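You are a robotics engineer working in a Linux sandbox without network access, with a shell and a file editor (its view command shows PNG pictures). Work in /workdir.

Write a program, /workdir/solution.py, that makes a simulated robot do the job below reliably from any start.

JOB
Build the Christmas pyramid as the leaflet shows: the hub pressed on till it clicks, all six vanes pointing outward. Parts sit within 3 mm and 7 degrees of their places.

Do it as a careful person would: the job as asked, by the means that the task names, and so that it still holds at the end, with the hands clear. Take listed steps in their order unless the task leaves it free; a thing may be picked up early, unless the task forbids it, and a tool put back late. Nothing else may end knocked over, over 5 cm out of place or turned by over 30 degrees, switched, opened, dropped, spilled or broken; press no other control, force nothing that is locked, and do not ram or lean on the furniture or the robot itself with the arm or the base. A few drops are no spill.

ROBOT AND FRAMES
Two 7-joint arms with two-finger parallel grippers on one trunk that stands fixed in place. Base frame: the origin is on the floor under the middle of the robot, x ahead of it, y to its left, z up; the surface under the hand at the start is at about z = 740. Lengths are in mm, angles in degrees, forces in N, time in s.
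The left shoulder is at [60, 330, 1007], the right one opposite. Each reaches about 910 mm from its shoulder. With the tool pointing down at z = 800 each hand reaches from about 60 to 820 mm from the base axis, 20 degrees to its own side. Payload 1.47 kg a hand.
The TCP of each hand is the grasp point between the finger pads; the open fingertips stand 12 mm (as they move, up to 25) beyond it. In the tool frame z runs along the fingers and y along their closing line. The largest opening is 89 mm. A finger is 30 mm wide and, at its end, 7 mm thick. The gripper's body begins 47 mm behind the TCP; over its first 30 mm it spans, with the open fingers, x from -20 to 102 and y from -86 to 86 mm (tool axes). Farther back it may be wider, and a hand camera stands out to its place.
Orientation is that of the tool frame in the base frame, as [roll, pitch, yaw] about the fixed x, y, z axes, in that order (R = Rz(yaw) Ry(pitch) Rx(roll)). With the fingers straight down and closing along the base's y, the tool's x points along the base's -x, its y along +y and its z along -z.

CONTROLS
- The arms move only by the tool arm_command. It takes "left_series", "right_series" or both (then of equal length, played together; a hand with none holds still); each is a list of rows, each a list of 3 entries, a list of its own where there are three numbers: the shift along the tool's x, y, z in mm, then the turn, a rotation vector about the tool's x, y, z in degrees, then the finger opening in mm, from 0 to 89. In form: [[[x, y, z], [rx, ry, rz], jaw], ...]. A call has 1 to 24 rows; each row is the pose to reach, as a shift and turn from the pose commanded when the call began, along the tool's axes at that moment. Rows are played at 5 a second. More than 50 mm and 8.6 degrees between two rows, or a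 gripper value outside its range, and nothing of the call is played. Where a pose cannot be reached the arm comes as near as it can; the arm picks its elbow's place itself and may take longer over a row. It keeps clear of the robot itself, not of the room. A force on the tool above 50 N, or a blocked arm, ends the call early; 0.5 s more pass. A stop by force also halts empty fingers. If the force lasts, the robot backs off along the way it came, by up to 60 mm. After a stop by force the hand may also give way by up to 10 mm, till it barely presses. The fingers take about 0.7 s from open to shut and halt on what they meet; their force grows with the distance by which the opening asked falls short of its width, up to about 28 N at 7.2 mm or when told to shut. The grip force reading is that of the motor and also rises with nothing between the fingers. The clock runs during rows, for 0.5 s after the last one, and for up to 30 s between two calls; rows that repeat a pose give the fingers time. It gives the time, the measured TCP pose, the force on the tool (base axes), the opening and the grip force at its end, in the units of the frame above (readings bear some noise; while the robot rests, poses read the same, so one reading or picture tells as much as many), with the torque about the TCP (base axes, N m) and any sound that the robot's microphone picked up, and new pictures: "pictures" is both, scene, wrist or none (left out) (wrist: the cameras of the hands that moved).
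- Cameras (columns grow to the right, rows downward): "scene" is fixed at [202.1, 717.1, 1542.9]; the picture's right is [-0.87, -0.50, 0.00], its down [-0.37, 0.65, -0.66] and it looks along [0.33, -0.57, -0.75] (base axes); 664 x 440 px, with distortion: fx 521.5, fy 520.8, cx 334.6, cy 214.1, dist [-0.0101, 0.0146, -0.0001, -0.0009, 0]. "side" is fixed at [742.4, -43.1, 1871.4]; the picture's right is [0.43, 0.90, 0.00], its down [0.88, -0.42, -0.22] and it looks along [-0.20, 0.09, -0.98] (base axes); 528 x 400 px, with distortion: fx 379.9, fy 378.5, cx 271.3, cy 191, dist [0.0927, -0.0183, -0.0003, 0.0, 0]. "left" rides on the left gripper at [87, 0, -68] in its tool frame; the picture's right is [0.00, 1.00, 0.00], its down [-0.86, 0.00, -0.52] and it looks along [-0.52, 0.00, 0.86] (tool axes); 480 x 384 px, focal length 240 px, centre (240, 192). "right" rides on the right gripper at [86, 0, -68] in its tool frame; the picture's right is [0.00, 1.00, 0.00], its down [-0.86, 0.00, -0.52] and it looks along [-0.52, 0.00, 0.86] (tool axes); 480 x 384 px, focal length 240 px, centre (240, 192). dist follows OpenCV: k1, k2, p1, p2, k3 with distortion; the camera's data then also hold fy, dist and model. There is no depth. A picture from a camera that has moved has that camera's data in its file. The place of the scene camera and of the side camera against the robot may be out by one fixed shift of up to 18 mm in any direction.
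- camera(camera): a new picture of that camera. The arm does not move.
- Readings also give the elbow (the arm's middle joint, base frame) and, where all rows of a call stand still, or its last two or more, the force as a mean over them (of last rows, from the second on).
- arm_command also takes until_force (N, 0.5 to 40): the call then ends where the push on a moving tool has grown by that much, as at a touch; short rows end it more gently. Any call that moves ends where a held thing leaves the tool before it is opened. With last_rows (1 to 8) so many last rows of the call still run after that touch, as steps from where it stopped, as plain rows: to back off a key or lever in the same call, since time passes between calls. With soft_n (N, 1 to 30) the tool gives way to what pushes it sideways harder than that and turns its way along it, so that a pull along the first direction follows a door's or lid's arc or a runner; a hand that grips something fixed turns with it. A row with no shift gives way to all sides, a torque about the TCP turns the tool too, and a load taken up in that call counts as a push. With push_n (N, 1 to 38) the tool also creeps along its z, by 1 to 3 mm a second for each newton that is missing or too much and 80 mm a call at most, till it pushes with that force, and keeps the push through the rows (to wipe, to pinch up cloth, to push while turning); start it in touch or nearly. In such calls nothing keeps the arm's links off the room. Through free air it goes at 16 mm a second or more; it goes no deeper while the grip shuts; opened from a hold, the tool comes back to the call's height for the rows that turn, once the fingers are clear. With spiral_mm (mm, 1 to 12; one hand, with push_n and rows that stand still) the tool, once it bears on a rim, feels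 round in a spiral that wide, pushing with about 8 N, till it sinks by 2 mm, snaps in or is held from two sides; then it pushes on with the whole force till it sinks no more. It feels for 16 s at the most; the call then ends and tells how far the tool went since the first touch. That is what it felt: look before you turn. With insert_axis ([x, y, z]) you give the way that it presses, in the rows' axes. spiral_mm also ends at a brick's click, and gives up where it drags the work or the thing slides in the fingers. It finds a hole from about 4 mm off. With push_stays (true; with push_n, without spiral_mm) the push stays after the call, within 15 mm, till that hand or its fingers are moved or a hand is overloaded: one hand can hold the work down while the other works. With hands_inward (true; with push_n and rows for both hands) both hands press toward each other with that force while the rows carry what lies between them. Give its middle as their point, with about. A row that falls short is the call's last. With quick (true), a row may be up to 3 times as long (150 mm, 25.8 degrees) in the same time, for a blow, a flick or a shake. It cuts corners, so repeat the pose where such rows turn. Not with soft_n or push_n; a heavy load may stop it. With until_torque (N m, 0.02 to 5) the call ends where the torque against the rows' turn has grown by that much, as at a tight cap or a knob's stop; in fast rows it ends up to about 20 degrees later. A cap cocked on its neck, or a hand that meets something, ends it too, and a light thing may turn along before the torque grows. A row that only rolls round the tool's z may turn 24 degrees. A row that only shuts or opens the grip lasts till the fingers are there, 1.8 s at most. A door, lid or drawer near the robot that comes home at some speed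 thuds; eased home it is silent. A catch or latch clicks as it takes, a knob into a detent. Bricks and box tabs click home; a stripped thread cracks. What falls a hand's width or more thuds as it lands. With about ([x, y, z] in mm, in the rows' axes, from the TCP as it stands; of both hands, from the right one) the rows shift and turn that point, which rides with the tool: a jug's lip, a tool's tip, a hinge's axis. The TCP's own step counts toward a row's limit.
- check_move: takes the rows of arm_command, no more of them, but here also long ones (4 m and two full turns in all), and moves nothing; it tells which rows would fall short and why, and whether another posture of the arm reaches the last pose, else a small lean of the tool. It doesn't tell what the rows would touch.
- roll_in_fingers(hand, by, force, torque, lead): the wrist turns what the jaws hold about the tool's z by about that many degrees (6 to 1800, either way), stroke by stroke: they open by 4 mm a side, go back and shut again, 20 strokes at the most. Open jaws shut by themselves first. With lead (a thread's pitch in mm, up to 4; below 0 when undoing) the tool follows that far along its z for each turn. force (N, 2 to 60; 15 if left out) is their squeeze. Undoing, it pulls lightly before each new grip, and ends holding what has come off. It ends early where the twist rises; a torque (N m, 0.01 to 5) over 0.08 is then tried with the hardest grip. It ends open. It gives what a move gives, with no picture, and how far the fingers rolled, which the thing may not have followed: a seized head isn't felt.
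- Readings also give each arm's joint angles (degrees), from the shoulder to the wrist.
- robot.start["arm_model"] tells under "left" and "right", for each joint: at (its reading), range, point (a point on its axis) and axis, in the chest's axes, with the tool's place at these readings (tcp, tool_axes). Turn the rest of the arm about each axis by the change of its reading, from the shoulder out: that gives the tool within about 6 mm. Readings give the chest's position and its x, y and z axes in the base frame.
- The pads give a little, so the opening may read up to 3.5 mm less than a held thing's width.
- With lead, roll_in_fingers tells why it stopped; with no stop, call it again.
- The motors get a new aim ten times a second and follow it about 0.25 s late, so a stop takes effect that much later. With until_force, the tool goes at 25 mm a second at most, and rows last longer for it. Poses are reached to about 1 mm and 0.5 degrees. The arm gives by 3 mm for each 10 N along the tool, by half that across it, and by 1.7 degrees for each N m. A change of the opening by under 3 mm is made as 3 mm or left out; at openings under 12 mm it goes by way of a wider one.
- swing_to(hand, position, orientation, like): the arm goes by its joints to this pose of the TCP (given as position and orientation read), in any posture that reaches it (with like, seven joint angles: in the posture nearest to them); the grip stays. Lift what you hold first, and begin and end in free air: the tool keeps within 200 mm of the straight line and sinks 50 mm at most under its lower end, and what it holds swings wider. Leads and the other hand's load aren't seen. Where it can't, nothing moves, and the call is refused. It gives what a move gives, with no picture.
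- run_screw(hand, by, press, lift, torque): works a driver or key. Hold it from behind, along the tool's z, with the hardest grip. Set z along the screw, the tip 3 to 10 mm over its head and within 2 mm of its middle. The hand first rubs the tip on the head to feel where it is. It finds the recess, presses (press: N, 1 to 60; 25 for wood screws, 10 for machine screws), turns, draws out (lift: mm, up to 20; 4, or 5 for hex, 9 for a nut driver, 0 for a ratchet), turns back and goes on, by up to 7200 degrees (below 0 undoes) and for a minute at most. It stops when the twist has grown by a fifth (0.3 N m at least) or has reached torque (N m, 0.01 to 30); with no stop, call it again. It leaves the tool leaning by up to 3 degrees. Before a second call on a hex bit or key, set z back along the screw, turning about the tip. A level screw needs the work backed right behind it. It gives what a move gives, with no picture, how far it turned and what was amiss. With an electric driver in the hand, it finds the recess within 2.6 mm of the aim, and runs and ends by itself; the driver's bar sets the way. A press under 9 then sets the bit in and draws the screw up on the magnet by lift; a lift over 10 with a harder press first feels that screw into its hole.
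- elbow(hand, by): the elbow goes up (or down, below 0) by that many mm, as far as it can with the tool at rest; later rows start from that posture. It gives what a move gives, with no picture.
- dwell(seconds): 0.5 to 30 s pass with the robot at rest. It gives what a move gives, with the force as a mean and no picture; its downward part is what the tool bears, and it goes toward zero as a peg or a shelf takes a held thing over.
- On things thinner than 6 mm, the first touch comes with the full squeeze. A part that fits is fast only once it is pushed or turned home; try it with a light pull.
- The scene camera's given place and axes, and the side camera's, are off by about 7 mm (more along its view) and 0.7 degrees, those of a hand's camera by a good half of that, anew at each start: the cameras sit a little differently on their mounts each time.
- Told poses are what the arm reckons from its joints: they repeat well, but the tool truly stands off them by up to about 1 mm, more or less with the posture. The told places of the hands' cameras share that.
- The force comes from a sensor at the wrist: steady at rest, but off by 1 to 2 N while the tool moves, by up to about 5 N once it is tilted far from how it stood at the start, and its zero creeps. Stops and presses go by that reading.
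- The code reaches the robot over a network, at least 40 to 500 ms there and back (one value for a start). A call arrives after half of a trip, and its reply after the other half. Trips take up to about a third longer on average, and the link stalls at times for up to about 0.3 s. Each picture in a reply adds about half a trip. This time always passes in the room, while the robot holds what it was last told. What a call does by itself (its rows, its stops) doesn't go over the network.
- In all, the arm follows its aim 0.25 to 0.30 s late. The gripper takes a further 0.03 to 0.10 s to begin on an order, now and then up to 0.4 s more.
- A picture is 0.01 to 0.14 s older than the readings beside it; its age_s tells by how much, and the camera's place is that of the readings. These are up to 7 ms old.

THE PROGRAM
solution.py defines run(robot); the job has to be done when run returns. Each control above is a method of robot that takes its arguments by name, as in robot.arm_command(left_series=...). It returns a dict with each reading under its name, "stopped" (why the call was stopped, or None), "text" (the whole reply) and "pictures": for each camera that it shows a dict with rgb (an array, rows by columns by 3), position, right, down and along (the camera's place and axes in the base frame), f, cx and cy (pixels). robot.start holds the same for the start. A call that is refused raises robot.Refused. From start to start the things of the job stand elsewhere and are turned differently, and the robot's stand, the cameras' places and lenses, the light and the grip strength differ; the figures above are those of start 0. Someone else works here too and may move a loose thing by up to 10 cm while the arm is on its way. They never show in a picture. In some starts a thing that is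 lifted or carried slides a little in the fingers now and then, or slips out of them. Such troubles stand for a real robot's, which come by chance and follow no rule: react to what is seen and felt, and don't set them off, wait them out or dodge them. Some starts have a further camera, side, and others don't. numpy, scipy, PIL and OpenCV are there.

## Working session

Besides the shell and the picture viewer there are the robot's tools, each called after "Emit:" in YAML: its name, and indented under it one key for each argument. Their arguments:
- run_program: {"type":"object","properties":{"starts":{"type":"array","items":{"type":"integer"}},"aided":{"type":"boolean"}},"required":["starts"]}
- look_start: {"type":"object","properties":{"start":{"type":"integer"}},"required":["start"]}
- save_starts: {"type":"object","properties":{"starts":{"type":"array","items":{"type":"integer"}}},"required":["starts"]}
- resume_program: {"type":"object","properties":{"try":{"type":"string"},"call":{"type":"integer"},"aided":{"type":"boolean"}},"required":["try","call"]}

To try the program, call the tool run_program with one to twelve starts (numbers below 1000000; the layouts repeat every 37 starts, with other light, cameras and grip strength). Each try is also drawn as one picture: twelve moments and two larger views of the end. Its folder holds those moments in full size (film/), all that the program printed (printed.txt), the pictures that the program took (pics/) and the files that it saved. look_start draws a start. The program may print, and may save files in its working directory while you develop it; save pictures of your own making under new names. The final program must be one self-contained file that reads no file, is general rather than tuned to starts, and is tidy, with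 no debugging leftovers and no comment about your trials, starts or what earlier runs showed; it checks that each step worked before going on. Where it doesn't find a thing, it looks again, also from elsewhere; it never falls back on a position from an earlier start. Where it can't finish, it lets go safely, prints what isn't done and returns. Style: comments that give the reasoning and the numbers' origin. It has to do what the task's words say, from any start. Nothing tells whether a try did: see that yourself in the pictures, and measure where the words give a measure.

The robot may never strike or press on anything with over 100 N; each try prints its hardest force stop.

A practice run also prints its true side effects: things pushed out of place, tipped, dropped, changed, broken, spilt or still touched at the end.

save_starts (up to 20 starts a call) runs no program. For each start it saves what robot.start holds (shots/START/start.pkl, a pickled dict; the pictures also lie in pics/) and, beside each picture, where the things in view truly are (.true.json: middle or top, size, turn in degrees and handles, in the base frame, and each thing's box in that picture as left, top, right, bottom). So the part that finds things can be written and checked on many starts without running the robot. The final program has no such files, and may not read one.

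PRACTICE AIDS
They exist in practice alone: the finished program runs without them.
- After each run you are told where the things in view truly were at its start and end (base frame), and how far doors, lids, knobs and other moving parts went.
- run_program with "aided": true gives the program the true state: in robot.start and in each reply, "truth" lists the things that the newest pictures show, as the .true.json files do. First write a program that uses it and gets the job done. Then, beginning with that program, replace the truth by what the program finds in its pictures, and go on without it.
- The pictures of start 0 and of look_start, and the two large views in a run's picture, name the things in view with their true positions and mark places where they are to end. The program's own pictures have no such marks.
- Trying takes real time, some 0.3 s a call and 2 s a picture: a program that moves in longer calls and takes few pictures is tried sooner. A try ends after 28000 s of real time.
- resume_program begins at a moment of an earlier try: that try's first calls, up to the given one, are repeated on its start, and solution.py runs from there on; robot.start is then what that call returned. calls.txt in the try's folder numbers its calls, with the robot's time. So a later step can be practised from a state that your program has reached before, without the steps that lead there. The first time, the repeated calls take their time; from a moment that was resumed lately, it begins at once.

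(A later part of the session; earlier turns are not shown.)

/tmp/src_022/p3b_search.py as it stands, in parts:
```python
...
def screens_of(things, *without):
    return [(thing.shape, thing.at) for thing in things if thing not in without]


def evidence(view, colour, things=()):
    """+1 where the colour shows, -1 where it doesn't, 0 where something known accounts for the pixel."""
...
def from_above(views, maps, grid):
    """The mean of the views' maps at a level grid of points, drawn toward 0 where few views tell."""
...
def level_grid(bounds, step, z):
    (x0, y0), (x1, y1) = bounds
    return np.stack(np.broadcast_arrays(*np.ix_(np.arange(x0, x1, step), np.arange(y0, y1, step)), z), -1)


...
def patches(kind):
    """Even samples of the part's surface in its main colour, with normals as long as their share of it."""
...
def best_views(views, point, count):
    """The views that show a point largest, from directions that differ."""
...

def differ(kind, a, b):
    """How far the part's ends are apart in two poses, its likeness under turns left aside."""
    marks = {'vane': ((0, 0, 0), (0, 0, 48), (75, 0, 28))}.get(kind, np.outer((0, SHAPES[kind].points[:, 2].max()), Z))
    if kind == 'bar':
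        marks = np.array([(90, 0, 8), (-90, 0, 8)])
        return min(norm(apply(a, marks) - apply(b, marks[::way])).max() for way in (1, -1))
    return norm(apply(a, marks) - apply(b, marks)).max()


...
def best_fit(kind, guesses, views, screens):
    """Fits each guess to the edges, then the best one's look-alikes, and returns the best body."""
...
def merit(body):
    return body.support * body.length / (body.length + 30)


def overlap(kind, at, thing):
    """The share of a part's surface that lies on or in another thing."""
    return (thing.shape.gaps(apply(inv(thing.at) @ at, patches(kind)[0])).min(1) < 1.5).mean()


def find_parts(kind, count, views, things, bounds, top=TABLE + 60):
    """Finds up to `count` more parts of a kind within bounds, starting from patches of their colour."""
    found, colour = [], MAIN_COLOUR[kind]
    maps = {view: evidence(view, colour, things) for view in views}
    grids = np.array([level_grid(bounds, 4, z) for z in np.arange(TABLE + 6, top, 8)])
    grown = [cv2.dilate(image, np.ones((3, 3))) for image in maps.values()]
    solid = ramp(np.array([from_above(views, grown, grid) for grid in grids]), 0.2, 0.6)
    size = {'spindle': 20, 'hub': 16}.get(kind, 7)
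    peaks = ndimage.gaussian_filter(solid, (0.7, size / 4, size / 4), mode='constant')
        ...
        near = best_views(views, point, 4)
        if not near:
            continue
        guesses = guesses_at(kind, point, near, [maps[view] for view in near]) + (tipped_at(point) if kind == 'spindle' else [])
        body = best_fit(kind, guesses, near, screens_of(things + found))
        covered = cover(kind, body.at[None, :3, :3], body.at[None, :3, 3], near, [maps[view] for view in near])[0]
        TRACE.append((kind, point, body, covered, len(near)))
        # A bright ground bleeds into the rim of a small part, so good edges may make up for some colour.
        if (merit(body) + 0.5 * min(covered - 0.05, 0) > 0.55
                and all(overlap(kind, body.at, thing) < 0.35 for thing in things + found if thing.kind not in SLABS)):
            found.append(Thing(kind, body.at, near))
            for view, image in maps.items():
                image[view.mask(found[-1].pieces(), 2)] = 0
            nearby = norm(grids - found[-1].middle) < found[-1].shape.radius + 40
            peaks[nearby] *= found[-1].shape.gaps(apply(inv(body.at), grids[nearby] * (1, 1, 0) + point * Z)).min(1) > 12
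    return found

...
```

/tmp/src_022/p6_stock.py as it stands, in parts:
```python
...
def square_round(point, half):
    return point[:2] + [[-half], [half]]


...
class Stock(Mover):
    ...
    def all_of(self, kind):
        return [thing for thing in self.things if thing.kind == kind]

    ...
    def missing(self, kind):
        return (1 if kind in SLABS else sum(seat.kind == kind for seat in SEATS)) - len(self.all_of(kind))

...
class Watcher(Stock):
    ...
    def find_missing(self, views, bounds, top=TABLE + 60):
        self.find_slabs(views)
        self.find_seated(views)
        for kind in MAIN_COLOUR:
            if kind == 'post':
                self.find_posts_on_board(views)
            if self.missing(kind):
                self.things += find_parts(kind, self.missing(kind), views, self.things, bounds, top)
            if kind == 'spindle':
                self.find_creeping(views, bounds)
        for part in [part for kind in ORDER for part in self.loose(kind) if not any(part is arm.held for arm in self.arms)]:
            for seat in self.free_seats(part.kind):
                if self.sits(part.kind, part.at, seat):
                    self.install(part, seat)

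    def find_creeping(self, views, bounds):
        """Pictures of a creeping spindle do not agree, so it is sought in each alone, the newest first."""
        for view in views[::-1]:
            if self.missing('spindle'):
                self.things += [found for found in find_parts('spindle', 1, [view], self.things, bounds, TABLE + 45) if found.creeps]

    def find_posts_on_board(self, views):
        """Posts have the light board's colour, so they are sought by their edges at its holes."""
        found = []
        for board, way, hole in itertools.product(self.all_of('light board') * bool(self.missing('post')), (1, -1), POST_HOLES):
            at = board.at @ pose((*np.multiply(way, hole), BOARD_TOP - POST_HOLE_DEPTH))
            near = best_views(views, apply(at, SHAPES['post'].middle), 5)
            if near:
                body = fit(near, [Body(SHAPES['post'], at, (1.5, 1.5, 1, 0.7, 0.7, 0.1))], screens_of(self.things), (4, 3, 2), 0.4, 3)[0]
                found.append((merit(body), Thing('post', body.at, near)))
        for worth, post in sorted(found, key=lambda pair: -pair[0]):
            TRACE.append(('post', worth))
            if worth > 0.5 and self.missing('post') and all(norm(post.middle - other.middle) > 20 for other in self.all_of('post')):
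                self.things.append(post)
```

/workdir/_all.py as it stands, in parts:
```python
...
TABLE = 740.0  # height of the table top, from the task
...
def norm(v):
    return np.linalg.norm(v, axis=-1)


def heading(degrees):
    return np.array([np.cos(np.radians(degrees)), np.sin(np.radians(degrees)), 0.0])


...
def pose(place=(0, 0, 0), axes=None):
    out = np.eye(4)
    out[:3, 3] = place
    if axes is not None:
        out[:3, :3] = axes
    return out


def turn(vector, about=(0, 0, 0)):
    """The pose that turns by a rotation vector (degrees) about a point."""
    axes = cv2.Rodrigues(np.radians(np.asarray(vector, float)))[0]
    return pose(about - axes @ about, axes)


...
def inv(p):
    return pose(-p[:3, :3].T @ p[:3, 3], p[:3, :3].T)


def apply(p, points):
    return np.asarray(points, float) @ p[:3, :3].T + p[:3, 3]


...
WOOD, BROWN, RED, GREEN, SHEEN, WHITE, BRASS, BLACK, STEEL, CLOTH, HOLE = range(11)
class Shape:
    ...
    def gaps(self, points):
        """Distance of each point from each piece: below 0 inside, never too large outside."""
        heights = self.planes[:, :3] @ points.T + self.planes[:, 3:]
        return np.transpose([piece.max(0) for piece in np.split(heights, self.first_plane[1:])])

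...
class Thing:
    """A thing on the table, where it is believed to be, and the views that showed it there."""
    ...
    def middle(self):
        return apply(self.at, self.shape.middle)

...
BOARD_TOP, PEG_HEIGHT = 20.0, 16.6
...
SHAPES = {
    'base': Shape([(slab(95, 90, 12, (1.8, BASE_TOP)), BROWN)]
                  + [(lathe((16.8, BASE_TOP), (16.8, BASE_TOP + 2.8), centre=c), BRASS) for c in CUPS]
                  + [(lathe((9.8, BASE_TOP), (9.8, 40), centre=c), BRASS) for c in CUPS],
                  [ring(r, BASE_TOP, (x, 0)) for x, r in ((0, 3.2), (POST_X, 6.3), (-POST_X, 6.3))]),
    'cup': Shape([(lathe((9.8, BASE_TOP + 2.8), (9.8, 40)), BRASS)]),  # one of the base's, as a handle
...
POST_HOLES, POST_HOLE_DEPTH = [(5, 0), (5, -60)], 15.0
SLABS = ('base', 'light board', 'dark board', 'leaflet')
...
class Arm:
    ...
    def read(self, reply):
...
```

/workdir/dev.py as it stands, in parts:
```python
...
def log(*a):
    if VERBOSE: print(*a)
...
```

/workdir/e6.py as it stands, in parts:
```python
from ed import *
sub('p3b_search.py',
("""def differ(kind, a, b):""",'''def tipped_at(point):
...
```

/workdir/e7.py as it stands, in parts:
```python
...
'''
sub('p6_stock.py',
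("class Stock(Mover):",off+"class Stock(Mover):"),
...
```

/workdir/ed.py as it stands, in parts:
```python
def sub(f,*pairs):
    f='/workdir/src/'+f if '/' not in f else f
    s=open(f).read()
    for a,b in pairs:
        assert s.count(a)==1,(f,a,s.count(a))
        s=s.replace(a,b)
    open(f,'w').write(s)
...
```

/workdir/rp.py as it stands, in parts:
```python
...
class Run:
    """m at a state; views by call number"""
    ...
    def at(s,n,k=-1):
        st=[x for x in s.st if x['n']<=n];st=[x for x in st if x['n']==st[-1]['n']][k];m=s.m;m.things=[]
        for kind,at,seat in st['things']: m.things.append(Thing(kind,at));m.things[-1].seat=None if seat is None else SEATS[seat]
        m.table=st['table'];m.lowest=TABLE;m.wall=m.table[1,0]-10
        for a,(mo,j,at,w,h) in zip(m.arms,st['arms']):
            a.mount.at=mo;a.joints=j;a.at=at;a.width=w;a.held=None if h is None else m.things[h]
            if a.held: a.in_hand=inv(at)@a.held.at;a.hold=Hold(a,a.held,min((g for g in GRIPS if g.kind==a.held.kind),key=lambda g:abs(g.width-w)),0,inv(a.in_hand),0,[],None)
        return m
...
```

```bash
cd /workdir; cat > e9.py <<'E'
from ed import *
sub('p3b_search.py',
("""def differ(kind, a, b):""",
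'''def between_shadows(views, things, bounds, z):
    """Poses for a post that lies on wood of its own colour, where it shows only as a stripe between two shadows."""
    grid, square, maps = level_grid(bounds, 2, z), level_grid(((-60, -60), (61, 61)), 2, 0.0), []
    for view in views:
        grey, unknown = np.log(view.rgb.sum(-1) + 1), evidence(view, WOOD, things) != 0
        maps.append(np.clip(10 * (grey - cv2.GaussianBlur(grey, (0, 0), 8)), -1, 1) * unknown)
    plan, yaws, scores, guesses = from_above(views, maps, grid), range(0, 180, 5), [], []
    for yaw in yaws:
        along, across = np.abs(square @ heading(yaw)) < 55, np.abs(square @ heading(yaw + 90))
        stripe, shadows = along & (across < 6), along & (across > 9) & (across < 15)  # the shaft's radius is 9 mm
        scores.append(cv2.filter2D(plan, -1, stripe / stripe.sum() - shadows / shadows.sum(), borderType=cv2.BORDER_CONSTANT))
    scores = np.array(scores)
    for _ in range(12):
        k, i, j = np.unravel_index(scores.argmax(), scores.shape)
        guesses.append(pose(grid[i, j]) @ turn(yaws[k] * Z) @ turn(90 * Y) @ pose(-SHAPES['post'].middle))
        scores[:, norm(grid - grid[i, j]) < 8] = 0
    return guesses


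def differ(kind, a, b):'''),
("""def find_parts(kind, count""",
'''def plausible(kind, at, things):
    """Whether a part in this pose is not within another thing, and either low down or resting on something."""
    points = apply(at, np.vstack([SHAPES[kind].points, patches(kind)[0]]))
    rests = points[:, 2].min() < TABLE + 2 * BOARD_TOP or any(thing.shape.gaps(apply(inv(thing.at), points)).min() < 8 for thing in things)
    return rests and all(overlap(kind, at, thing) < 0.35 for thing in things if thing.kind not in SLABS)


def find_parts(kind, count'''),
("""        if (merit(body) + 0.5 * min(covered - 0.05, 0) > 0.55
                and all(overlap(kind, body.at, thing) < 0.35 for thing in things + found if thing.kind not in SLABS)):
""","""        if merit(body) + 0.5 * min(covered - 0.05, 0) > 0.55 and plausible(kind, body.at, things + found):
"""))
sub('p6_stock.py',
("""            if kind == 'spindle':
                self.find_creeping(views, bounds)
""","""            if kind == 'spindle':
                self.find_creeping(views, bounds)
            if kind == 'post':
                self.find_post_lying_on_board(views)
"""),
("""        for board, way, hole in itertools.product(self.all_of('light board') * bool(self.missing('post')), (1, -1), POST_HOLES):
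""","""        for board, way, hole in itertools.product(self.all_of('light board') if self.missing('post') else (), (1, -1), POST_HOLES):
"""))
s=open('src/p6_stock.py').read()
s+='''
    def find_post_lying_on_board(self, views):
        for board in self.all_of('light board'):
            near, others = best_views(views, board.middle, 5), [thing for thing in self.things if thing is not board]
            if self.missing('post') and len(near) > 1:
                guesses = between_shadows(near, others, square_round(board.middle, 170), TABLE + BOARD_TOP + 10.5)
                body = best_fit('post', guesses, near, screens_of(self.things))
                log('  post lying on the board? %.2f' % merit(body))
                if merit(body) > 0.55 and plausible('post', body.at, self.things):
                    self.things.append(Thing('post', body.at, near))
'''
open('src/p6_stock.py','w').write(s)
E
python e9.py; ./mk.sh; cat > q16.py <<'E'
from rp import *
R=Run('022_start83');m=R.at(304);vs=[R.view(n) for n in (294,297,300,304)]
m.find_post_lying_on_board(vs);print([(t.kind,np.round(t.middle)) for t in m.all_of('post')])
m.things=[t for t in m.things if not(t.kind=='post' and t.middle[2]>800)]
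m.find_post_lying_on_board(vs);print([(t.kind,np.round(t.middle)) for t in m.all_of('post')])
E
cat dev.py | head -20; OMP_NUM_THREADS=1 python q16.py
```

```text
import glob,os,sys,pickle,time
exec(compile(''.join(open(f).read() for f in sorted(glob.glob('/workdir/src/p*.py'))),'/workdir/_all.py','exec'))
open('/workdir/_all.py','w').write(''.join(open(f).read() for f in sorted(glob.glob('/workdir/src/p*.py'))))
np.set_printoptions(precision=2,suppress=True,linewidth=200)
def told(p):
    C=np.c_[p['right'],p['down'],p['along']];u,_,v=np.linalg.svd(C);return pose(p['position'],u@v)
def draw(view,items,screens=(),sc=3,crop=True,pad=25,size=None):
    P=[]
    for shape,at in items:
        pts,n,c,w=outline(view,shape,at,[*screens,*[i for i in items if i[1] is not at]],3)
        if len(pts): P.append(view.project(apply(at,pts))[0])
    P=np.vstack(P) if P else np.array([[240,192.]])
    lo=np.maximum(P.min(0)-pad,0).astype(int);hi=np.minimum(P.max(0)+pad,view.size).astype(int)
    if not crop: lo,hi=np.array([0,0]),view.size
    if size: sc=min(6,size/max(hi-lo))
    im=cv2.resize(view.rgb[lo[1]:hi[1],lo[0]:hi[0],::-1].astype(np.uint8),None,fx=sc,fy=sc,interpolation=cv2.INTER_CUBIC)
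    for u in (P-lo)*sc: cv2.circle(im,tuple(np.round((u-.5)*16).astype(int)),16 if sc>1.5 else 8,(255,0,255),-1,cv2.LINE_AA,4)
    return im[::-1,::-1].copy()
def sheet(ims,out='/workdir/v/a.png',width=1900,labels=None):
    rows=[[]];w=0
[('post', array([556., 351., 822.])), ('post', array([488., 429., 769.]))]
[('post', array([488., 429., 769.]))]
```

```bash
cd /workdir; cat src/p7_plan.py
```

```text
# ---------------------------------------------------------------------------------------------
# Choosing a grasp that works at both ends
# ---------------------------------------------------------------------------------------------

BACK = 50.0  # the open fingers start this far from a grasp, and end this far from a seat
HOVER = 8.0  # height of a part's foot over the mouth of its hole while both are measured
STAND_OFF = 130.0  # from there the two hands approach each other in a straight line
HANDOVER_COST = 1.5
LEAST_GAP = 1.3  # between a finger and anything that it is not to touch


class Grip:
    """A way to pinch a part: across its `width` along `closing`, with the pads over `patch`.

    The patch's points lie in the middle plane. Pads that cover `enough` of them hold firmly.
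    The fingers come with `play` mm to spare.
    """

    def __init__(self, kind, closing, width, patch, enough, cost=0.0, play=12.0, leans=range(-90, 91, 15)):
        self.kind, self.closing, self.width = kind, closing, width
        self.patch, self.enough, self.cost = patch, enough, cost
        self.round = kind not in ('bar', 'vane')
        self.coarse = not 5 < width < 15  # a candle and a vane's stem have to be met to the millimetre
        self.opening, self.release = width + play, max(width + 8, 12.5)  # under 12 mm the jaws overshoot
        self.leans = range(-180, 180, 10) if kind == 'vane' else leans
        self.yaws = range(0, PERIOD[kind], 15) if self.round and PERIOD[kind] else (0,)


def along_axis(low, high):
    return np.outer(np.arange(low + 0.5, high), Z)


def lattice(*spans, step=1.0):
    return box(*(np.arange(low + step / 2, high, step) if high > low else (low,) for low, high in spans))


def blade_patch(along=(5, 76), across=(-15, 15)):
    points = lattice(along, across, (0, 0), step=3.0)
    return apply(BLADE, points[np.abs(points[:, 1]) < 5.3 + points[:, 0] * 0.165])


GRIPS = [Grip('spindle', Y, 15.8, along_axis(90, 117), 22),
         Grip('fir', Y, 20.6, along_axis(25, 33), 8),
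         Grip('fir', Y, 22.8, along_axis(10, 18), 8, cost=0.5),
         Grip('post', Y, 21.0, along_axis(124, 138), 14),
         Grip('post', Y, 17.8, along_axis(45, 110), 25, cost=0.3),
         Grip('bar', Y, 28.0, lattice((-20, 20), (0, 0), (0, 16), step=2.0), 85),
         Grip('candle', Y, 13.8, along_axis(20, 63), 20),
         Grip('hub', Y, 63.8, along_axis(0, HUB_TOP), 14),
         *(Grip('vane', way * Y, 5.8, lattice((-4.4, 4.4), (0, 0), (13, 48)), 70) for way in (1, -1)),
         *(Grip('vane', way * X, 8.8, lattice((0, 0), (-2.9, 2.9), (13, 48)), 55) for way in (1, -1)),
         *(Grip('vane', way * BLADE[:3, 2], 2.4, blade_patch(), 28, cost=0.3) for way in (1, -1))]
# A lying vane's blade stands up at 55 degrees. Fingers that cannot get square to it may take its
# upper edge at a slant; the light vane then rolls into line as they shut.
EDGE_GRIPS = [Grip('vane', way * BLADE[:3, 2], 2.4, blade_patch((40, 76), across), 20, play=22)
              for way in (1, -1) for across in ((3, 15), (-15, -3))]
# Handles on what is built: a cup to drag the base by, and the knob that the fingers straddle to press the hub.
CUP = Grip('cup', Y, 19.6, along_axis(28, 40), 7)
KNOB = Grip('hub', Y, 14.6, along_axis(HUB_TOP, 40), 10, leans=range(-30, 31, 10))


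def off_finger(points, x, tip, half_x, length, rounding):
    """Distances of points from a finger's face (below 0 on it), for finger places (x, tip) in rows."""
    dx = np.abs(points[:, 0] - x[:, None]) - half_x + rounding
    dz = np.abs(points[:, 2] - tip[:, None] + length / 2) - length / 2 + rounding
    return np.hypot(np.maximum(dx, 0), np.maximum(dz, 0)) + np.minimum(np.maximum(dx, dz), 0) - rounding


@lru_cache(maxsize=None)
def pad_places(grip, lean):
    """Tool poses in the part's frame that pinch it from one direction, and their costs, the best first."""
    down = np.cross(grip.closing, np.cross(grip.closing, Z))
    tool = frame(grip.patch.mean(0), grip.closing, apply(turn(lean * grip.closing), down))
    patch, skin = apply(inv(tool), grip.patch), apply(inv(tool), SHAPES[grip.kind].skin)
    (x0, _, z0), (x1, _, z1) = patch.min(0), patch.max(0)
    x, _, tip = lattice((x0 - 12, x1 + 12), (0, 0), (z0 + 3, z1 + 20), step=1.0 + grip.coarse).T
    # Round things squirt out of the pads' edge, so they count only from some way in.
    inside = -off_finger(patch, x, tip - 1.4, 14.6, 37, 2.4)
    covered = ramp(inside, 2, 6) if grip.round else ramp(inside, -0.5, 1.5)
    hold = np.minimum(covered.sum(1) / grip.enough, 1)
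    x, tip, covered, hold = (values[hold > 0.35] for values in (x, tip, covered, hold))
    wider = skin[(np.abs(skin[:, 1]) > grip.width / 2 + 0.4) & (np.abs(skin[:, 1]) < grip.opening / 2 + 8)]
    clear = off_finger(wider, x, tip, 16.2, 60, 4.5).min(1, initial=ROOMY)
    centre = covered @ patch / covered.sum(1, keepdims=True)
    # A push on the part's foot twists it out of the pads the more, the farther they are off its axis.
    lever = norm(apply(tool, centre)[:, :2])
    cost = (grip.cost + 4 * (1 - hold) ** 2 + 1.2 * ramp(clear, 4.5, LEAST_GAP) + 0.015 * lever
            + 0.015 * np.hypot(centre[:, 0] - x, tip - centre[:, 2] - 11))
    order = [k for k in np.argsort(cost) if clear[k] > LEAST_GAP]
    tools = np.tile(tool, (len(order), 1, 1))
    tools[:, :3, 3] = apply(tool, np.c_[x, 0 * x, tip - fingertip(grip.width)][order])
    return tools, cost[order]


@lru_cache(maxsize=None)
def finger_corners(opening):
    corners = pads(opening).points
    return corners[ConvexHull(corners).vertices]


@lru_cache(maxsize=None)
def spins(kind):
    """The turns about its axis that leave a part the same."""
    return np.array([turn(yaw * Z) for yaw in range(0, 360, PERIOD[kind] or 15)])


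def unlike_grasps(grip, lean, at=None, obstacles=None):
    """Yields a few grasps from one direction, with their costs; the fingers clear what the part lies on."""
    grasps, costs = pad_places(grip, lean)
    left = np.ones(len(grasps), bool)
    if obstacles:
        tools = at @ grasps
        corners = finger_corners(round(grip.opening)) @ tools[:, :3, :3].transpose(0, 2, 1) + tools[:, None, :3, 3]
        left = corners[..., 2].min(1) > TABLE + LEAST_GAP
        left[left] = obstacles.flat_gaps(corners[left]).min(1) > LEAST_GAP
    for spacing in (3, 4, 5, 6, 8, 10, 12, 12):
        if left.any():
            k = left.argmax()
            left &= norm(grasps[:, :3, 3] - grasps[k, :3, 3]) > spacing
            yield grasps[k], costs[k]


def hands_gap(tool, opening, other, other_opening, detail=half_hand):
    """The gap between two grippers; with `pads` for the detail, between their fingers only."""
    shape = detail(round(opening))
    local = shape.near(inv(other) @ tool, coarse_skin(detail(round(other_opening))), 10, mirrored=True)[0]
    return shape.gaps(local).min(initial=10)


@lru_cache(maxsize=None)
def coarse_skin(shape):
    return np.vstack(both_sides([shape.points, shape.skin[::5]])).T.copy()


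class End:
    """One end of a carry: the part's pose and the tool's, in a seat or else where it is picked up."""

    def __init__(self, at, seat, tool, joints, cost):
        self.at, self.seat, self.tool, self.joints, self.cost = at, seat, tool, joints, cost
        self.rise = 45.0 + (seat.depth if seat else 5)  # from there up the part may be swung
        self.way_out = -tool[:3, 2]  # of the open fingers
        self.postures, self.hopeless = None, False

    @property
    def ready(self):
        return pose(BACK * self.way_out) @ self.tool

    @property
    def top(self):
        return pose(self.rise * Z) @ self.tool


def reach(arm, spots, grasps):
    """For each (pose, seat) spot and its grasp, the end that the arm makes of it, or None."""
    tools = np.array([at for at, _ in spots]) @ grasps
    down = np.flatnonzero(tools[:, 2, 2] < [0.3 if seat else -0.15 for _, seat in spots])
    ends = [None] * len(spots)
    for k, joints, cost in zip(down, *arm.chain.solve(tools[down], arm.joints, effort=0.3)):
        at, seat = spots[k]
        if np.isfinite(cost):
            if seat:
                # The hand's own camera should have the part's foot in its picture, and near.
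                foot = apply(inv(tools[k] @ arm.mount.at), at[:3, 3])
                cost += 1.2 * ramp(abs(np.degrees(np.arctan2(foot[1], foot[2])) + 3), 28, 38) + norm(foot) / 400
                # Seen end on, a part shows little of how it is held.
                cost += ramp(angle((tools[k] @ arm.mount.at)[:3, 3] - at[:3, 3], Z), 25, 10)
            ends[k] = End(at, seat, tools[k], joints, cost + 0.5 * (1 + tools[k, 2, 2]))
    return ends


class Hold:
    """One arm's grasp of a part, and the best of the ends that it has in mind, worked out when asked for.

    Holds from the same direction share their `rough` ends, so a hopeless one is tried only once.
    """

    spare = 0.5  # a plan leaves this much more room in a seat, since no grasp comes out quite as planned
    roll = np.eye(4)  # how the part turns, in its own frame, while the fingers shut

    def __init__(self, arm, part, grip, lean, grasp, weakness, rough, obstacles):
        self.arm, self.part, self.grip, self.lean, self.grasp = arm, part, grip, lean, grasp
        self.weakness, self.rough, self.obstacles = weakness, rough, obstacles
        self.least = min((end.cost for end in rough), default=np.inf)

    @cached_property
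    def end(self):
        rough, best = [end for end in self.rough if not end.hopeless], None
        ends = reach(self.arm, [(end.at, end.seat) for end in rough], self.grasp) if rough else []
        for end, like in sorted(((end, like) for end, like in zip(ends, rough) if end), key=lambda pair: pair[0].cost):
            if best and best.cost < end.cost + 0.2:
                break
            end.cost += self.tightness(end)
            like.hopeless = end.hopeless
            if end.cost < (best.cost if best else np.inf):
                best = end
        return best

    @property
    def cost(self):
        return self.end.cost if self.end else np.inf

    def tightness(self, end):
        """The cost of the gaps on the ways into and out of an end; infinite if one is too small."""
        def gap(things, way, distances, opening):
            smallest = 8
            for distance in distances:
                if smallest > LEAST_GAP:
                    smallest = things.hand_gap(pose(way * distance) @ end.tool, opening, smallest)
            return smallest

        obstacles, grip, chain = self.obstacles, self.grip, self.arm.chain
        opening = grip.release if end.seat else grip.opening
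        spare = self.spare if end.seat else min(self.spare, 0)
        least = gap(obstacles, Z, (0,), opening) - spare
        end.hopeless = least < -9 or obstacles.ball_gaps(chain.balls(end.joints)[:, :-6]).min() < -12
        if least < LEAST_GAP or end.hopeless:
            return np.inf
        least = min(least if end.seat else ROOMY, gap(obstacles, Z, (4, 14, 28, end.rise), grip.width) - spare)
        if least < LEAST_GAP:
            return np.inf
        own = Obstacles([Thing(self.part.kind, end.at @ inv(self.roll))], np.inf, -np.inf)
        room = -np.inf
        for way in (end.way_out, unit(end.way_out + Z), Z):
            if room < min(least, 4):
                more = min(gap(obstacles, way, (4, 12, 25, BACK), opening), 3 * gap(own, way, (0, 10, 25), opening) - 2)
                if more > room + 0.5:
                    room, end.way_out = more, way
        least = min(least, room - min(spare, 0))
        if least > LEAST_GAP:
            end.postures = straight_postures(chain, [end.tool, end.ready, end.top], end.joints)
        if end.postures is None:
            return np.inf
        balls = chain.balls(end.postures)
        if obstacles.ball_gaps(balls[:, :-6]).min() < 0 or at_trunk(balls).any():
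            return np.inf
        buried = not end.seat and obstacles.load_gap(self.part, pose(18 * Z) @ end.at) < 1.5
        return 1.5 * ramp(least, 7, LEAST_GAP) + 2 * buried


class Taken(Hold):
    """The grasp that an arm has of its part, with the ends at (pose, seat) spots in mind."""

    spare = -0.7

    def __init__(self, arm, spots=(), obstacles=None):
        rough = list(filter(None, reach(arm, spots, inv(arm.in_hand)))) if spots else []
        super().__init__(arm, arm.held, arm.hold.grip, arm.hold.lean, inv(arm.in_hand), 0.0, rough, obstacles)
        if obstacles is None:
            self.least, self.end = 0.0, End(arm.held.at, None, arm.at, arm.joints, 0.0)


def first_possible(holds):
    return next((hold for hold in sorted(holds, key=lambda hold: hold.weakness + hold.least) if hold.end), None)


def straight_postures(chain, tools, like):
    """Postures for poses near one another, if they are so alike that rows lead from one to the next."""
    postures, costs = chain.solve(tools, like, effort=10)
    return postures if np.isfinite(costs).all() and np.abs(postures - postures[0]).max() < 38 else None


class Plan:
    """A hold that picks the part up and one that places it; they meet if they are of different arms."""

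    def __init__(self, cost, pick, place, meeting=None):
        self.cost, self.pick, self.place, self.meeting = cost, pick, place, meeting


class Meeting:
    """Where a part changes hands: the taker's grasp, and each arm's tool poses and postures, near and far."""

    def __init__(self, grasp, tools, postures):
        self.grasp, self.tools, self.postures = grasp, tools, postures


class Planner(Watcher):
    """Searches parts, grasps and arms for the carry that is firmest and has the most room."""

    def __init__(self, robot):
        super().__init__(robot)
        self.trying, self.failed = None, []  # the hold in use, and those with which this part has gone wrong

    def grudge(self, arm, grip, lean):
        """The extra cost of a way that has failed before, so that the next try is another."""
        return sum(0.7 for hold in self.failed if (hold.arm, hold.grip) == (arm, grip) and abs(wrap(hold.lean - lean)) < 25)

    @staticmethod
    def directions(part, arm, poses, seat, grips=GRIPS):
        """For each direction of grasp (grip, lean, yaw), the ends that the arm reaches among the poses."""
        keys = [(grip, lean, yaw) for grip in grips if grip.kind == part.kind for lean in grip.leans for yaw in grip.yaws
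                if len(pad_places(grip, lean)[0])]
        grasps = np.repeat([turn(yaw * Z) @ pad_places(grip, lean)[0][0] for grip, lean, yaw in keys], len(poses), 0)
        ends = reach(arm, [(at, seat) for at in poses] * len(keys), grasps)
        found = {key: list(filter(None, ends[k * len(poses):][:len(poses)])) for k, key in enumerate(keys)}
        return {key: rough for key, rough in found.items() if rough}

    def picks(self, part, obstacles=None, grips=GRIPS, roll=np.eye(4)):
        """All holds that may pick the part up."""
        at, obstacles, holds = part.at @ roll, (obstacles or self.obstacles(part)).around(part.middle), []
< truncated lines 301-340 >
...ne arm does it all."""
        def direction(hold):
            return hold.arm, hold.grip, hold.lean, round(azimuth(hold.grasp[:3, 1]))

        like, best, patience = {direction(place): place for place in places}, None, 0
        same = {(place.arm, place.grasp.tobytes()): place for place in places}
        pairs = [(pick, like[direction(pick)]) for pick in picks if direction(pick) in like]
        for pick, other in sorted(pairs, key=lambda pair: pair[0].weakness + pair[0].least + pair[1].least):
            # The longer the search goes on after a first plan, the more a better one has to promise.
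            most = best.cost - pick.weakness if best else np.inf
            if pick.least + other.least > most - 0.2 - 0.01 * patience:
                break
            place = same.setdefault((pick.arm, pick.grasp.tobytes()), Hold(
                pick.arm, pick.part, pick.grip, pick.lean, pick.grasp, pick.weakness, other.rough, other.obstacles))
            if pick.least + place.cost < most and pick.cost + place.cost < most:
                best = Plan(pick.weakness + pick.cost + place.cost, pick, place)
            patience += bool(best)
        return best

    def handover_plan(self, picks, places, most=np.inf):
        """The best plan that costs less than `most` in which one arm picks the part up and the other places it."""
        bounds = [np.array([hold.weakness + hold.least for hold in holds]) for holds in (picks, places)]
        lefts = [np.array([hold.arm.side == 'left' for hold in holds], bool) for holds in (picks, places)]
        costs = np.where(np.equal.outer(*lefts), np.inf, np.add.outer(*bounds) + HANDOVER_COST)
        checked, tries = set(), 0
        while costs.size and costs.min() < most and tries < 4000:
            i, j = np.unravel_index(costs.argmin(), costs.shape)
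            pick, place = picks[i], places[j]
            if pick not in checked:
                checked.add(pick)
                costs[i] += pick.cost - pick.least
            elif place not in checked:
                checked.add(place)
                costs[:, j] += place.cost - place.least
            else:
                meeting = self.meeting(pick, place)
                if meeting:
                    return Plan(costs[i, j], pick, place, meeting)
                costs[i, j], tries = np.inf, tries + 1
        return None

    def meeting(self, giver, taker):
        """Finds how the two hands fit on the part together, and where both arms can then be."""
        grasps = spins(giver.part.kind)[::1 if PERIOD[giver.part.kind] else 2] @ taker.grasp
        # Hands that point at each other are farthest apart.
        for grasp in sorted(grasps, key=lambda grasp: grasp[:3, 2] @ giver.grasp[:3, 2])[:7]:
            meeting = (self.hands_fit(giver.grasp, giver.grip, grasp, taker.grip, 3.2 + giver.spare)
                       and self.meeting_place(giver, taker, grasp))
            if meeting:
                return meeting
        return None

    @staticmethod
    def hands_fit(giver, givers_grip, taker, takers_grip, least):
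        """Whether the taker's open fingers can come in, and the giver's then go out, with a gap to spare."""
        return all(hands_gap(giver, givers_grip.width, taker @ pose(-back * Z), takers_grip.opening, detail) > least + 0.1 * back
                   and hands_gap(giver @ pose(-back * Z), givers_grip.release, taker, takers_grip.width, detail) > least + 0.1 * back
                   for detail, back in ((pads, 0), (half_hand, 0), (half_hand, 15), (half_hand, 40)))

    def meeting_place(self, giver, taker, grasp):
        """Over the table, and low, so that a part that is lost does not fall far."""
        axes = Rotation.random(600, random_state=0).as_matrix()
        axes = axes[((axes @ giver.grasp[:3, 2]) @ (0, np.sign(giver.arm.chain.shoulder[1]), 0) < 0.2)
                    & ((axes @ giver.grasp[:3, 2])[:, 2] < 0.1) & ((axes @ grasp[:3, 2])[:, 2] < 0.1)][:80]
        x = max(self.table[1, 0] - TABLE_DEPTH + 110, 450)
        poses = np.array([pose((x, y, z), a) for a in axes for y in (-130, 130) for z in (TABLE + 200, TABLE + 320)]).reshape(-1, 4, 4)
        arms, grasps, obstacles = (giver.arm, taker.arm), (giver.grasp, grasp), self.obstacles(giver.part)
        solved = [arm.chain.solve(poses @ own, arm.joints, 0.3) for arm, own in zip(arms, grasps)]
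        costs = solved[0][1] + solved[1][1] + (poses[:, 2, 3] - TABLE) / 300
        for k in np.argsort(costs)[:min(np.isfinite(costs).sum(), 40)]:
            tools = [poses[k] @ own @ np.array([np.eye(4), pose(-STAND_OFF * Z)]) for own in grasps]
            postures = [straight_postures(arm.chain, own, joints[k]) for arm, own, (joints, _) in zip(arms, tools, solved)]
            if any(own is None for own in postures):
                continue
            one, two = balls = [arm.chain.balls(own) for arm, own in zip(arms, postures)]
            apart_by = min(arm_gaps(one[:, :-6], two).min(), arm_gaps(two[:, :-6], one).min(),
                           arm_gaps(one[1:], two[:1])[0] - 5, arm_gaps(two[1:], one[:1])[0] - 5)
            if apart_by > ARMS_APART and all(obstacles.ball_gaps(own).min() > 15 and not at_trunk(own).any() for own in balls):
                return Meeting(grasp, tools, postures)
        return None

    def open_seats(self, kind):
        """The far seats come first, so that the hands need not reach over what they have built."""
        return sorted(self.free_seats(kind), key=lambda seat: -self.seat_pose(seat)[0, 3])

    def plan(self, picks, kind):
        """The best plan for the first seat that one of the picks can fill, or None."""
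        for seat in self.open_seats(kind) if picks else ():
            places = self.places(picks[0].part, seat, self.arms)
            direct = self.direct_plan(picks, places)
            plan = self.handover_plan(picks, places, direct.cost if direct else np.inf) or direct
            if plan:
                return plan
        return None

    def plan_from_hand(self, arm):
        """The same for a part that is in the fingers already."""
        part, taken = arm.held, Taken(arm)
        for seat in self.open_seats(part.kind):
            at = self.seat_pose(seat)
            direct = Taken(arm, [(spun, seat) for spun in at @ spins(part.kind)], self.obstacles().around(at[:3, 3]))
            if direct.cost > HANDOVER_COST + 1.5:
                plan = self.handover_plan([taken], self.places(part, seat, [self.other(arm)]), direct.cost)
                if plan:
                    return plan
            if direct.end:
                return Plan(direct.cost, taken, direct)
        return None

    def in_due_time(self, part):
        """What will stand round a loose part when it is the last of its kind."""
        done, poses = ORDER[:ORDER.index(part.kind) + 1], {'base': self.built('base')[0].at}
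        things = [thing for thing in self.things if thing.kind not in done]
        for seat in [seat for seat in SEATS if seat.kind in done]:
            poses[seat.kind] = poses[seat.host] @ seat.on_host
            things.append(Thing(seat.kind, poses[seat.kind]))
        return Obstacles(things, self.wall)

    def rescue(self):
        """A hold for a part that can be gripped now, but not once the pyramid has grown beside it; or None."""
        for part in [part for kind in ORDER[1:] for part in self.loose(kind) if not part.stays_free]:
            near = norm((part.middle - self.built('base')[0].middle)[:2]) < 260
            part.stays_free = not near or bool(self.any_pick([part], self.in_due_time(part)))
            hold = None if part.stays_free else self.any_pick([part])
            if hold:
                return hold
        return None

    def out_of_reach(self, part):
        """Whether no hold at all could put such a part into one of its seats."""
        return not all(first_possible(self.places(part, seat, self.arms)) for seat in self.open_seats(part.kind))

    def better_stand(self, part):
        """A hold of a cup, and a shift of the base by that cup that brings the part's seats within reach."""
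        base = self.built('base')[0]
        stood, rest = base.at, [thing for thing in self.things if thing is not base]
        cups = [Thing('cup', stood @ pose((*cup, 0))) for cup in CUPS]
        over_base = Obstacles(rest, self.wall, TABLE + BASE_TOP + 2.8)
        hold = first_possible(hold for cup in cups for hold in self.picks(cup, over_base, [CUP]))
        around = Obstacles([thing for thing in rest if not thing.seat], self.wall, -np.inf)
        for far, way in itertools.product((25, 35, 45, 65, 90) if hold else (), (180, 155, 205, 130, 230)):
            shifts = np.outer(np.linspace(0, far, 6), heading(way))
            gaps = [min(around.load_gap(base, pose(shift) @ stood), around.hand_gap(pose(shift) @ hold.end.tool, CUP.opening)) for shift in shifts]
            if min(gaps) < min(gaps[0] - 1, 4) or straight_postures(hold.arm.chain, [pose(shifts[-1]) @ hold.end.tool, hold.end.tool], hold.end.joints) is None:
                continue
            # The last 10 mm of the shift are to spare.
            self.update(base, pose((far - 10) * heading(way)) @ stood)
            enough = not self.out_of_reach(part)
            self.update(base, stood)
            if enough:
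                return hold, shifts[-1]
        return None

    def strokes(self, part):
        """Shifts that would leave a part with more room, the most promising first. They differ from search to search."""
        others, random, found = self.obstacles(part), np.random.default_rng(self.searches), []
        least = min(others.load_gap(part, pose(4 * Z) @ part.at), 2) - 1
        for far, way in itertools.product((35, 60, 100), range(0, 360, 15)):
            shift = far * heading(way)
            there = part.middle + shift
            if (within(there, self.table + [[50], [-50]])
                    and all(others.load_gap(part, pose(share * shift + 4 * Z) @ part.at) > least for share in np.linspace(0, 1, 9))):
                room = min(others.tree.query(there + 8 * Z)[0], 70)
                found.append((0.2 * far - room + 0.1 * norm(there[:2] - (450, 0)) + random.uniform(0, 10), shift))
        return [shift for _, shift in sorted(found, key=lambda pair: pair[0])]

    def pusher(self, part, shift):
        """An arm, its tool poses (behind the part, and before that) and its postures to push the part with shut fingers."""
        way, across, points = unit(shift), np.cross(Z, unit(shift)), apply(part.at, part.shape.skin)
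        floor = max(points[:, 2].min(), TABLE)
        points = points[points[:, 2] < floor + 16]
        tail, tools = points[points @ way < (points @ way).min() + 3].mean(0), []
        pointings = [-Z] + [np.sin(lean) * heading(a) - np.cos(lean) * Z for lean in np.radians((22, 45, 65)) for a in range(0, 360, 45)]
        for pointing, closing in itertools.product(pointings, (way, -way, across, -across)):
            tool = frame(0 * Z, closing, pointing)
            corners = apply(tool, finger_corners(0))
            tips = corners[corners[:, 2] < corners[:, 2].min() + 12]
            place = ((tail @ way - (tips @ way).max() - 5) * way + (tail - tips.mean(0)) @ across * across + (floor + 2.5 - tips[:, 2].min()) * Z)
            tools += [pose(place + aside * across) @ tool for aside in (0, 6, -6)]
        others, everything, tools = self.obstacles(part).around(tail), self.obstacles().around(tail), np.array(tools)
        solved = [(cost + 2 * tool[2, 2], arm, tool, joints) for arm in self.arms
                  for tool, joints, cost in zip(tools, *arm.chain.solve(tools, arm.joints, 0.3)) if np.isfinite(cost)]
        for _, arm, tool, joints in sorted(solved, key=lambda entry: entry[0]):
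            way_in = [tool @ pose(-back * Z) for back in (0, BACK, 8, 22)]
            onward = [pose(share * shift) @ tool for share in (0.2, 0.4, 0.6, 0.8, 1)] + [pose(shift) @ at for at in way_in[1:]]
            if all(everything.hand_gap(at, 0) > LEAST_GAP for at in way_in) and all(others.hand_gap(at, 0) > LEAST_GAP for at in onward):
                postures = straight_postures(arm.chain, way_in[:2] + onward[4:6], joints)
                if postures is not None and others.ball_gaps(arm.chain.balls(postures)[:, :-6]).min() > 0:
                    return arm, way_in[:2], postures
        return None

    def free_spots(self, obstacles):
        """Yields places on the table that have room round them, the handiest first."""
        spots = level_grid(self.table + [[70, 250], [-150, -250]], 35, TABLE + 25).reshape(-1, 3)
        room = np.minimum(obstacles.tree.query(spots)[0], 90) * (obstacles.flat_gaps(spots) > 5)
        # Both arms reach best some 430 mm ahead, in the middle; but the vanes will span 200 mm.
        worth = room / 30 - np.abs(spots[:, 1]) / 150 - np.abs(spots[:, 0] - 430) / 200
        worth -= sum(4 * ramp(norm(spots - base.middle), 230, 170) for base in self.all_of('base'))
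        for _ in range(14):
            spot = spots[worth.argmax()]
            worth[norm(spots - spot) < 60] = -np.inf
            yield spot

    def lowerings(self, arm, tilts):
        """Yields holds that put the held part on the table in one of the tilts, each with the part as it will lie."""
        part, obstacles = arm.held, self.obstacles()
        for spot, tilt in itertools.product(self.free_spots(obstacles), tilts):
            points = apply(tilt, part.shape.points)
            rest = pose(-np.r_[points[:, :2].mean(0), points[:, 2].min()]) @ tilt
            poses = [pose((*spot[:2], TABLE)) @ turn(yaw * Z) @ rest for yaw in range(0, 360, 30)]
            poses = [spun for at in poses if obstacles.load_gap(part, pose(17 * Z) @ at) > 12 for spun in at @ spins(part.kind)]
            # Where the fingers stand out under a lying part, it has to fall the last few millimetres.
            for height in (2, 7, 14) if tilt[2, 2] < 0.9 else (2,):
                hold = Taken(arm, [(pose(height * Z) @ at, None) for at in poses], obstacles.around(spot))
                if hold.end:
                    yield hold, Thing(part.kind, pose(-height * Z) @ hold.end.at)
                    break

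    def resting_place(self, arm):
        """A hold that puts the held part down on free table, if possible where there is a plan for it."""
        kind, first = arm.held.kind, None
        for hold, laid in self.lowerings(arm, lying(kind) if kind == 'vane' else [np.eye(4), *lying(kind)]):
            if self.any_pick([laid], self.in_due_time(laid)) and (self.due() != kind or self.plan(self.picks(laid), kind)):
                return hold
            first = first or hold
        # As a last resort the fingers point downward, and the part topples as it is let go.
        hanging = [turn(lean * Y) @ turn(180 * X) @ arm.in_hand for lean in (0, 35, -35)]
        return first or next((hold for hold, _ in self.lowerings(arm, hanging)), None)
```

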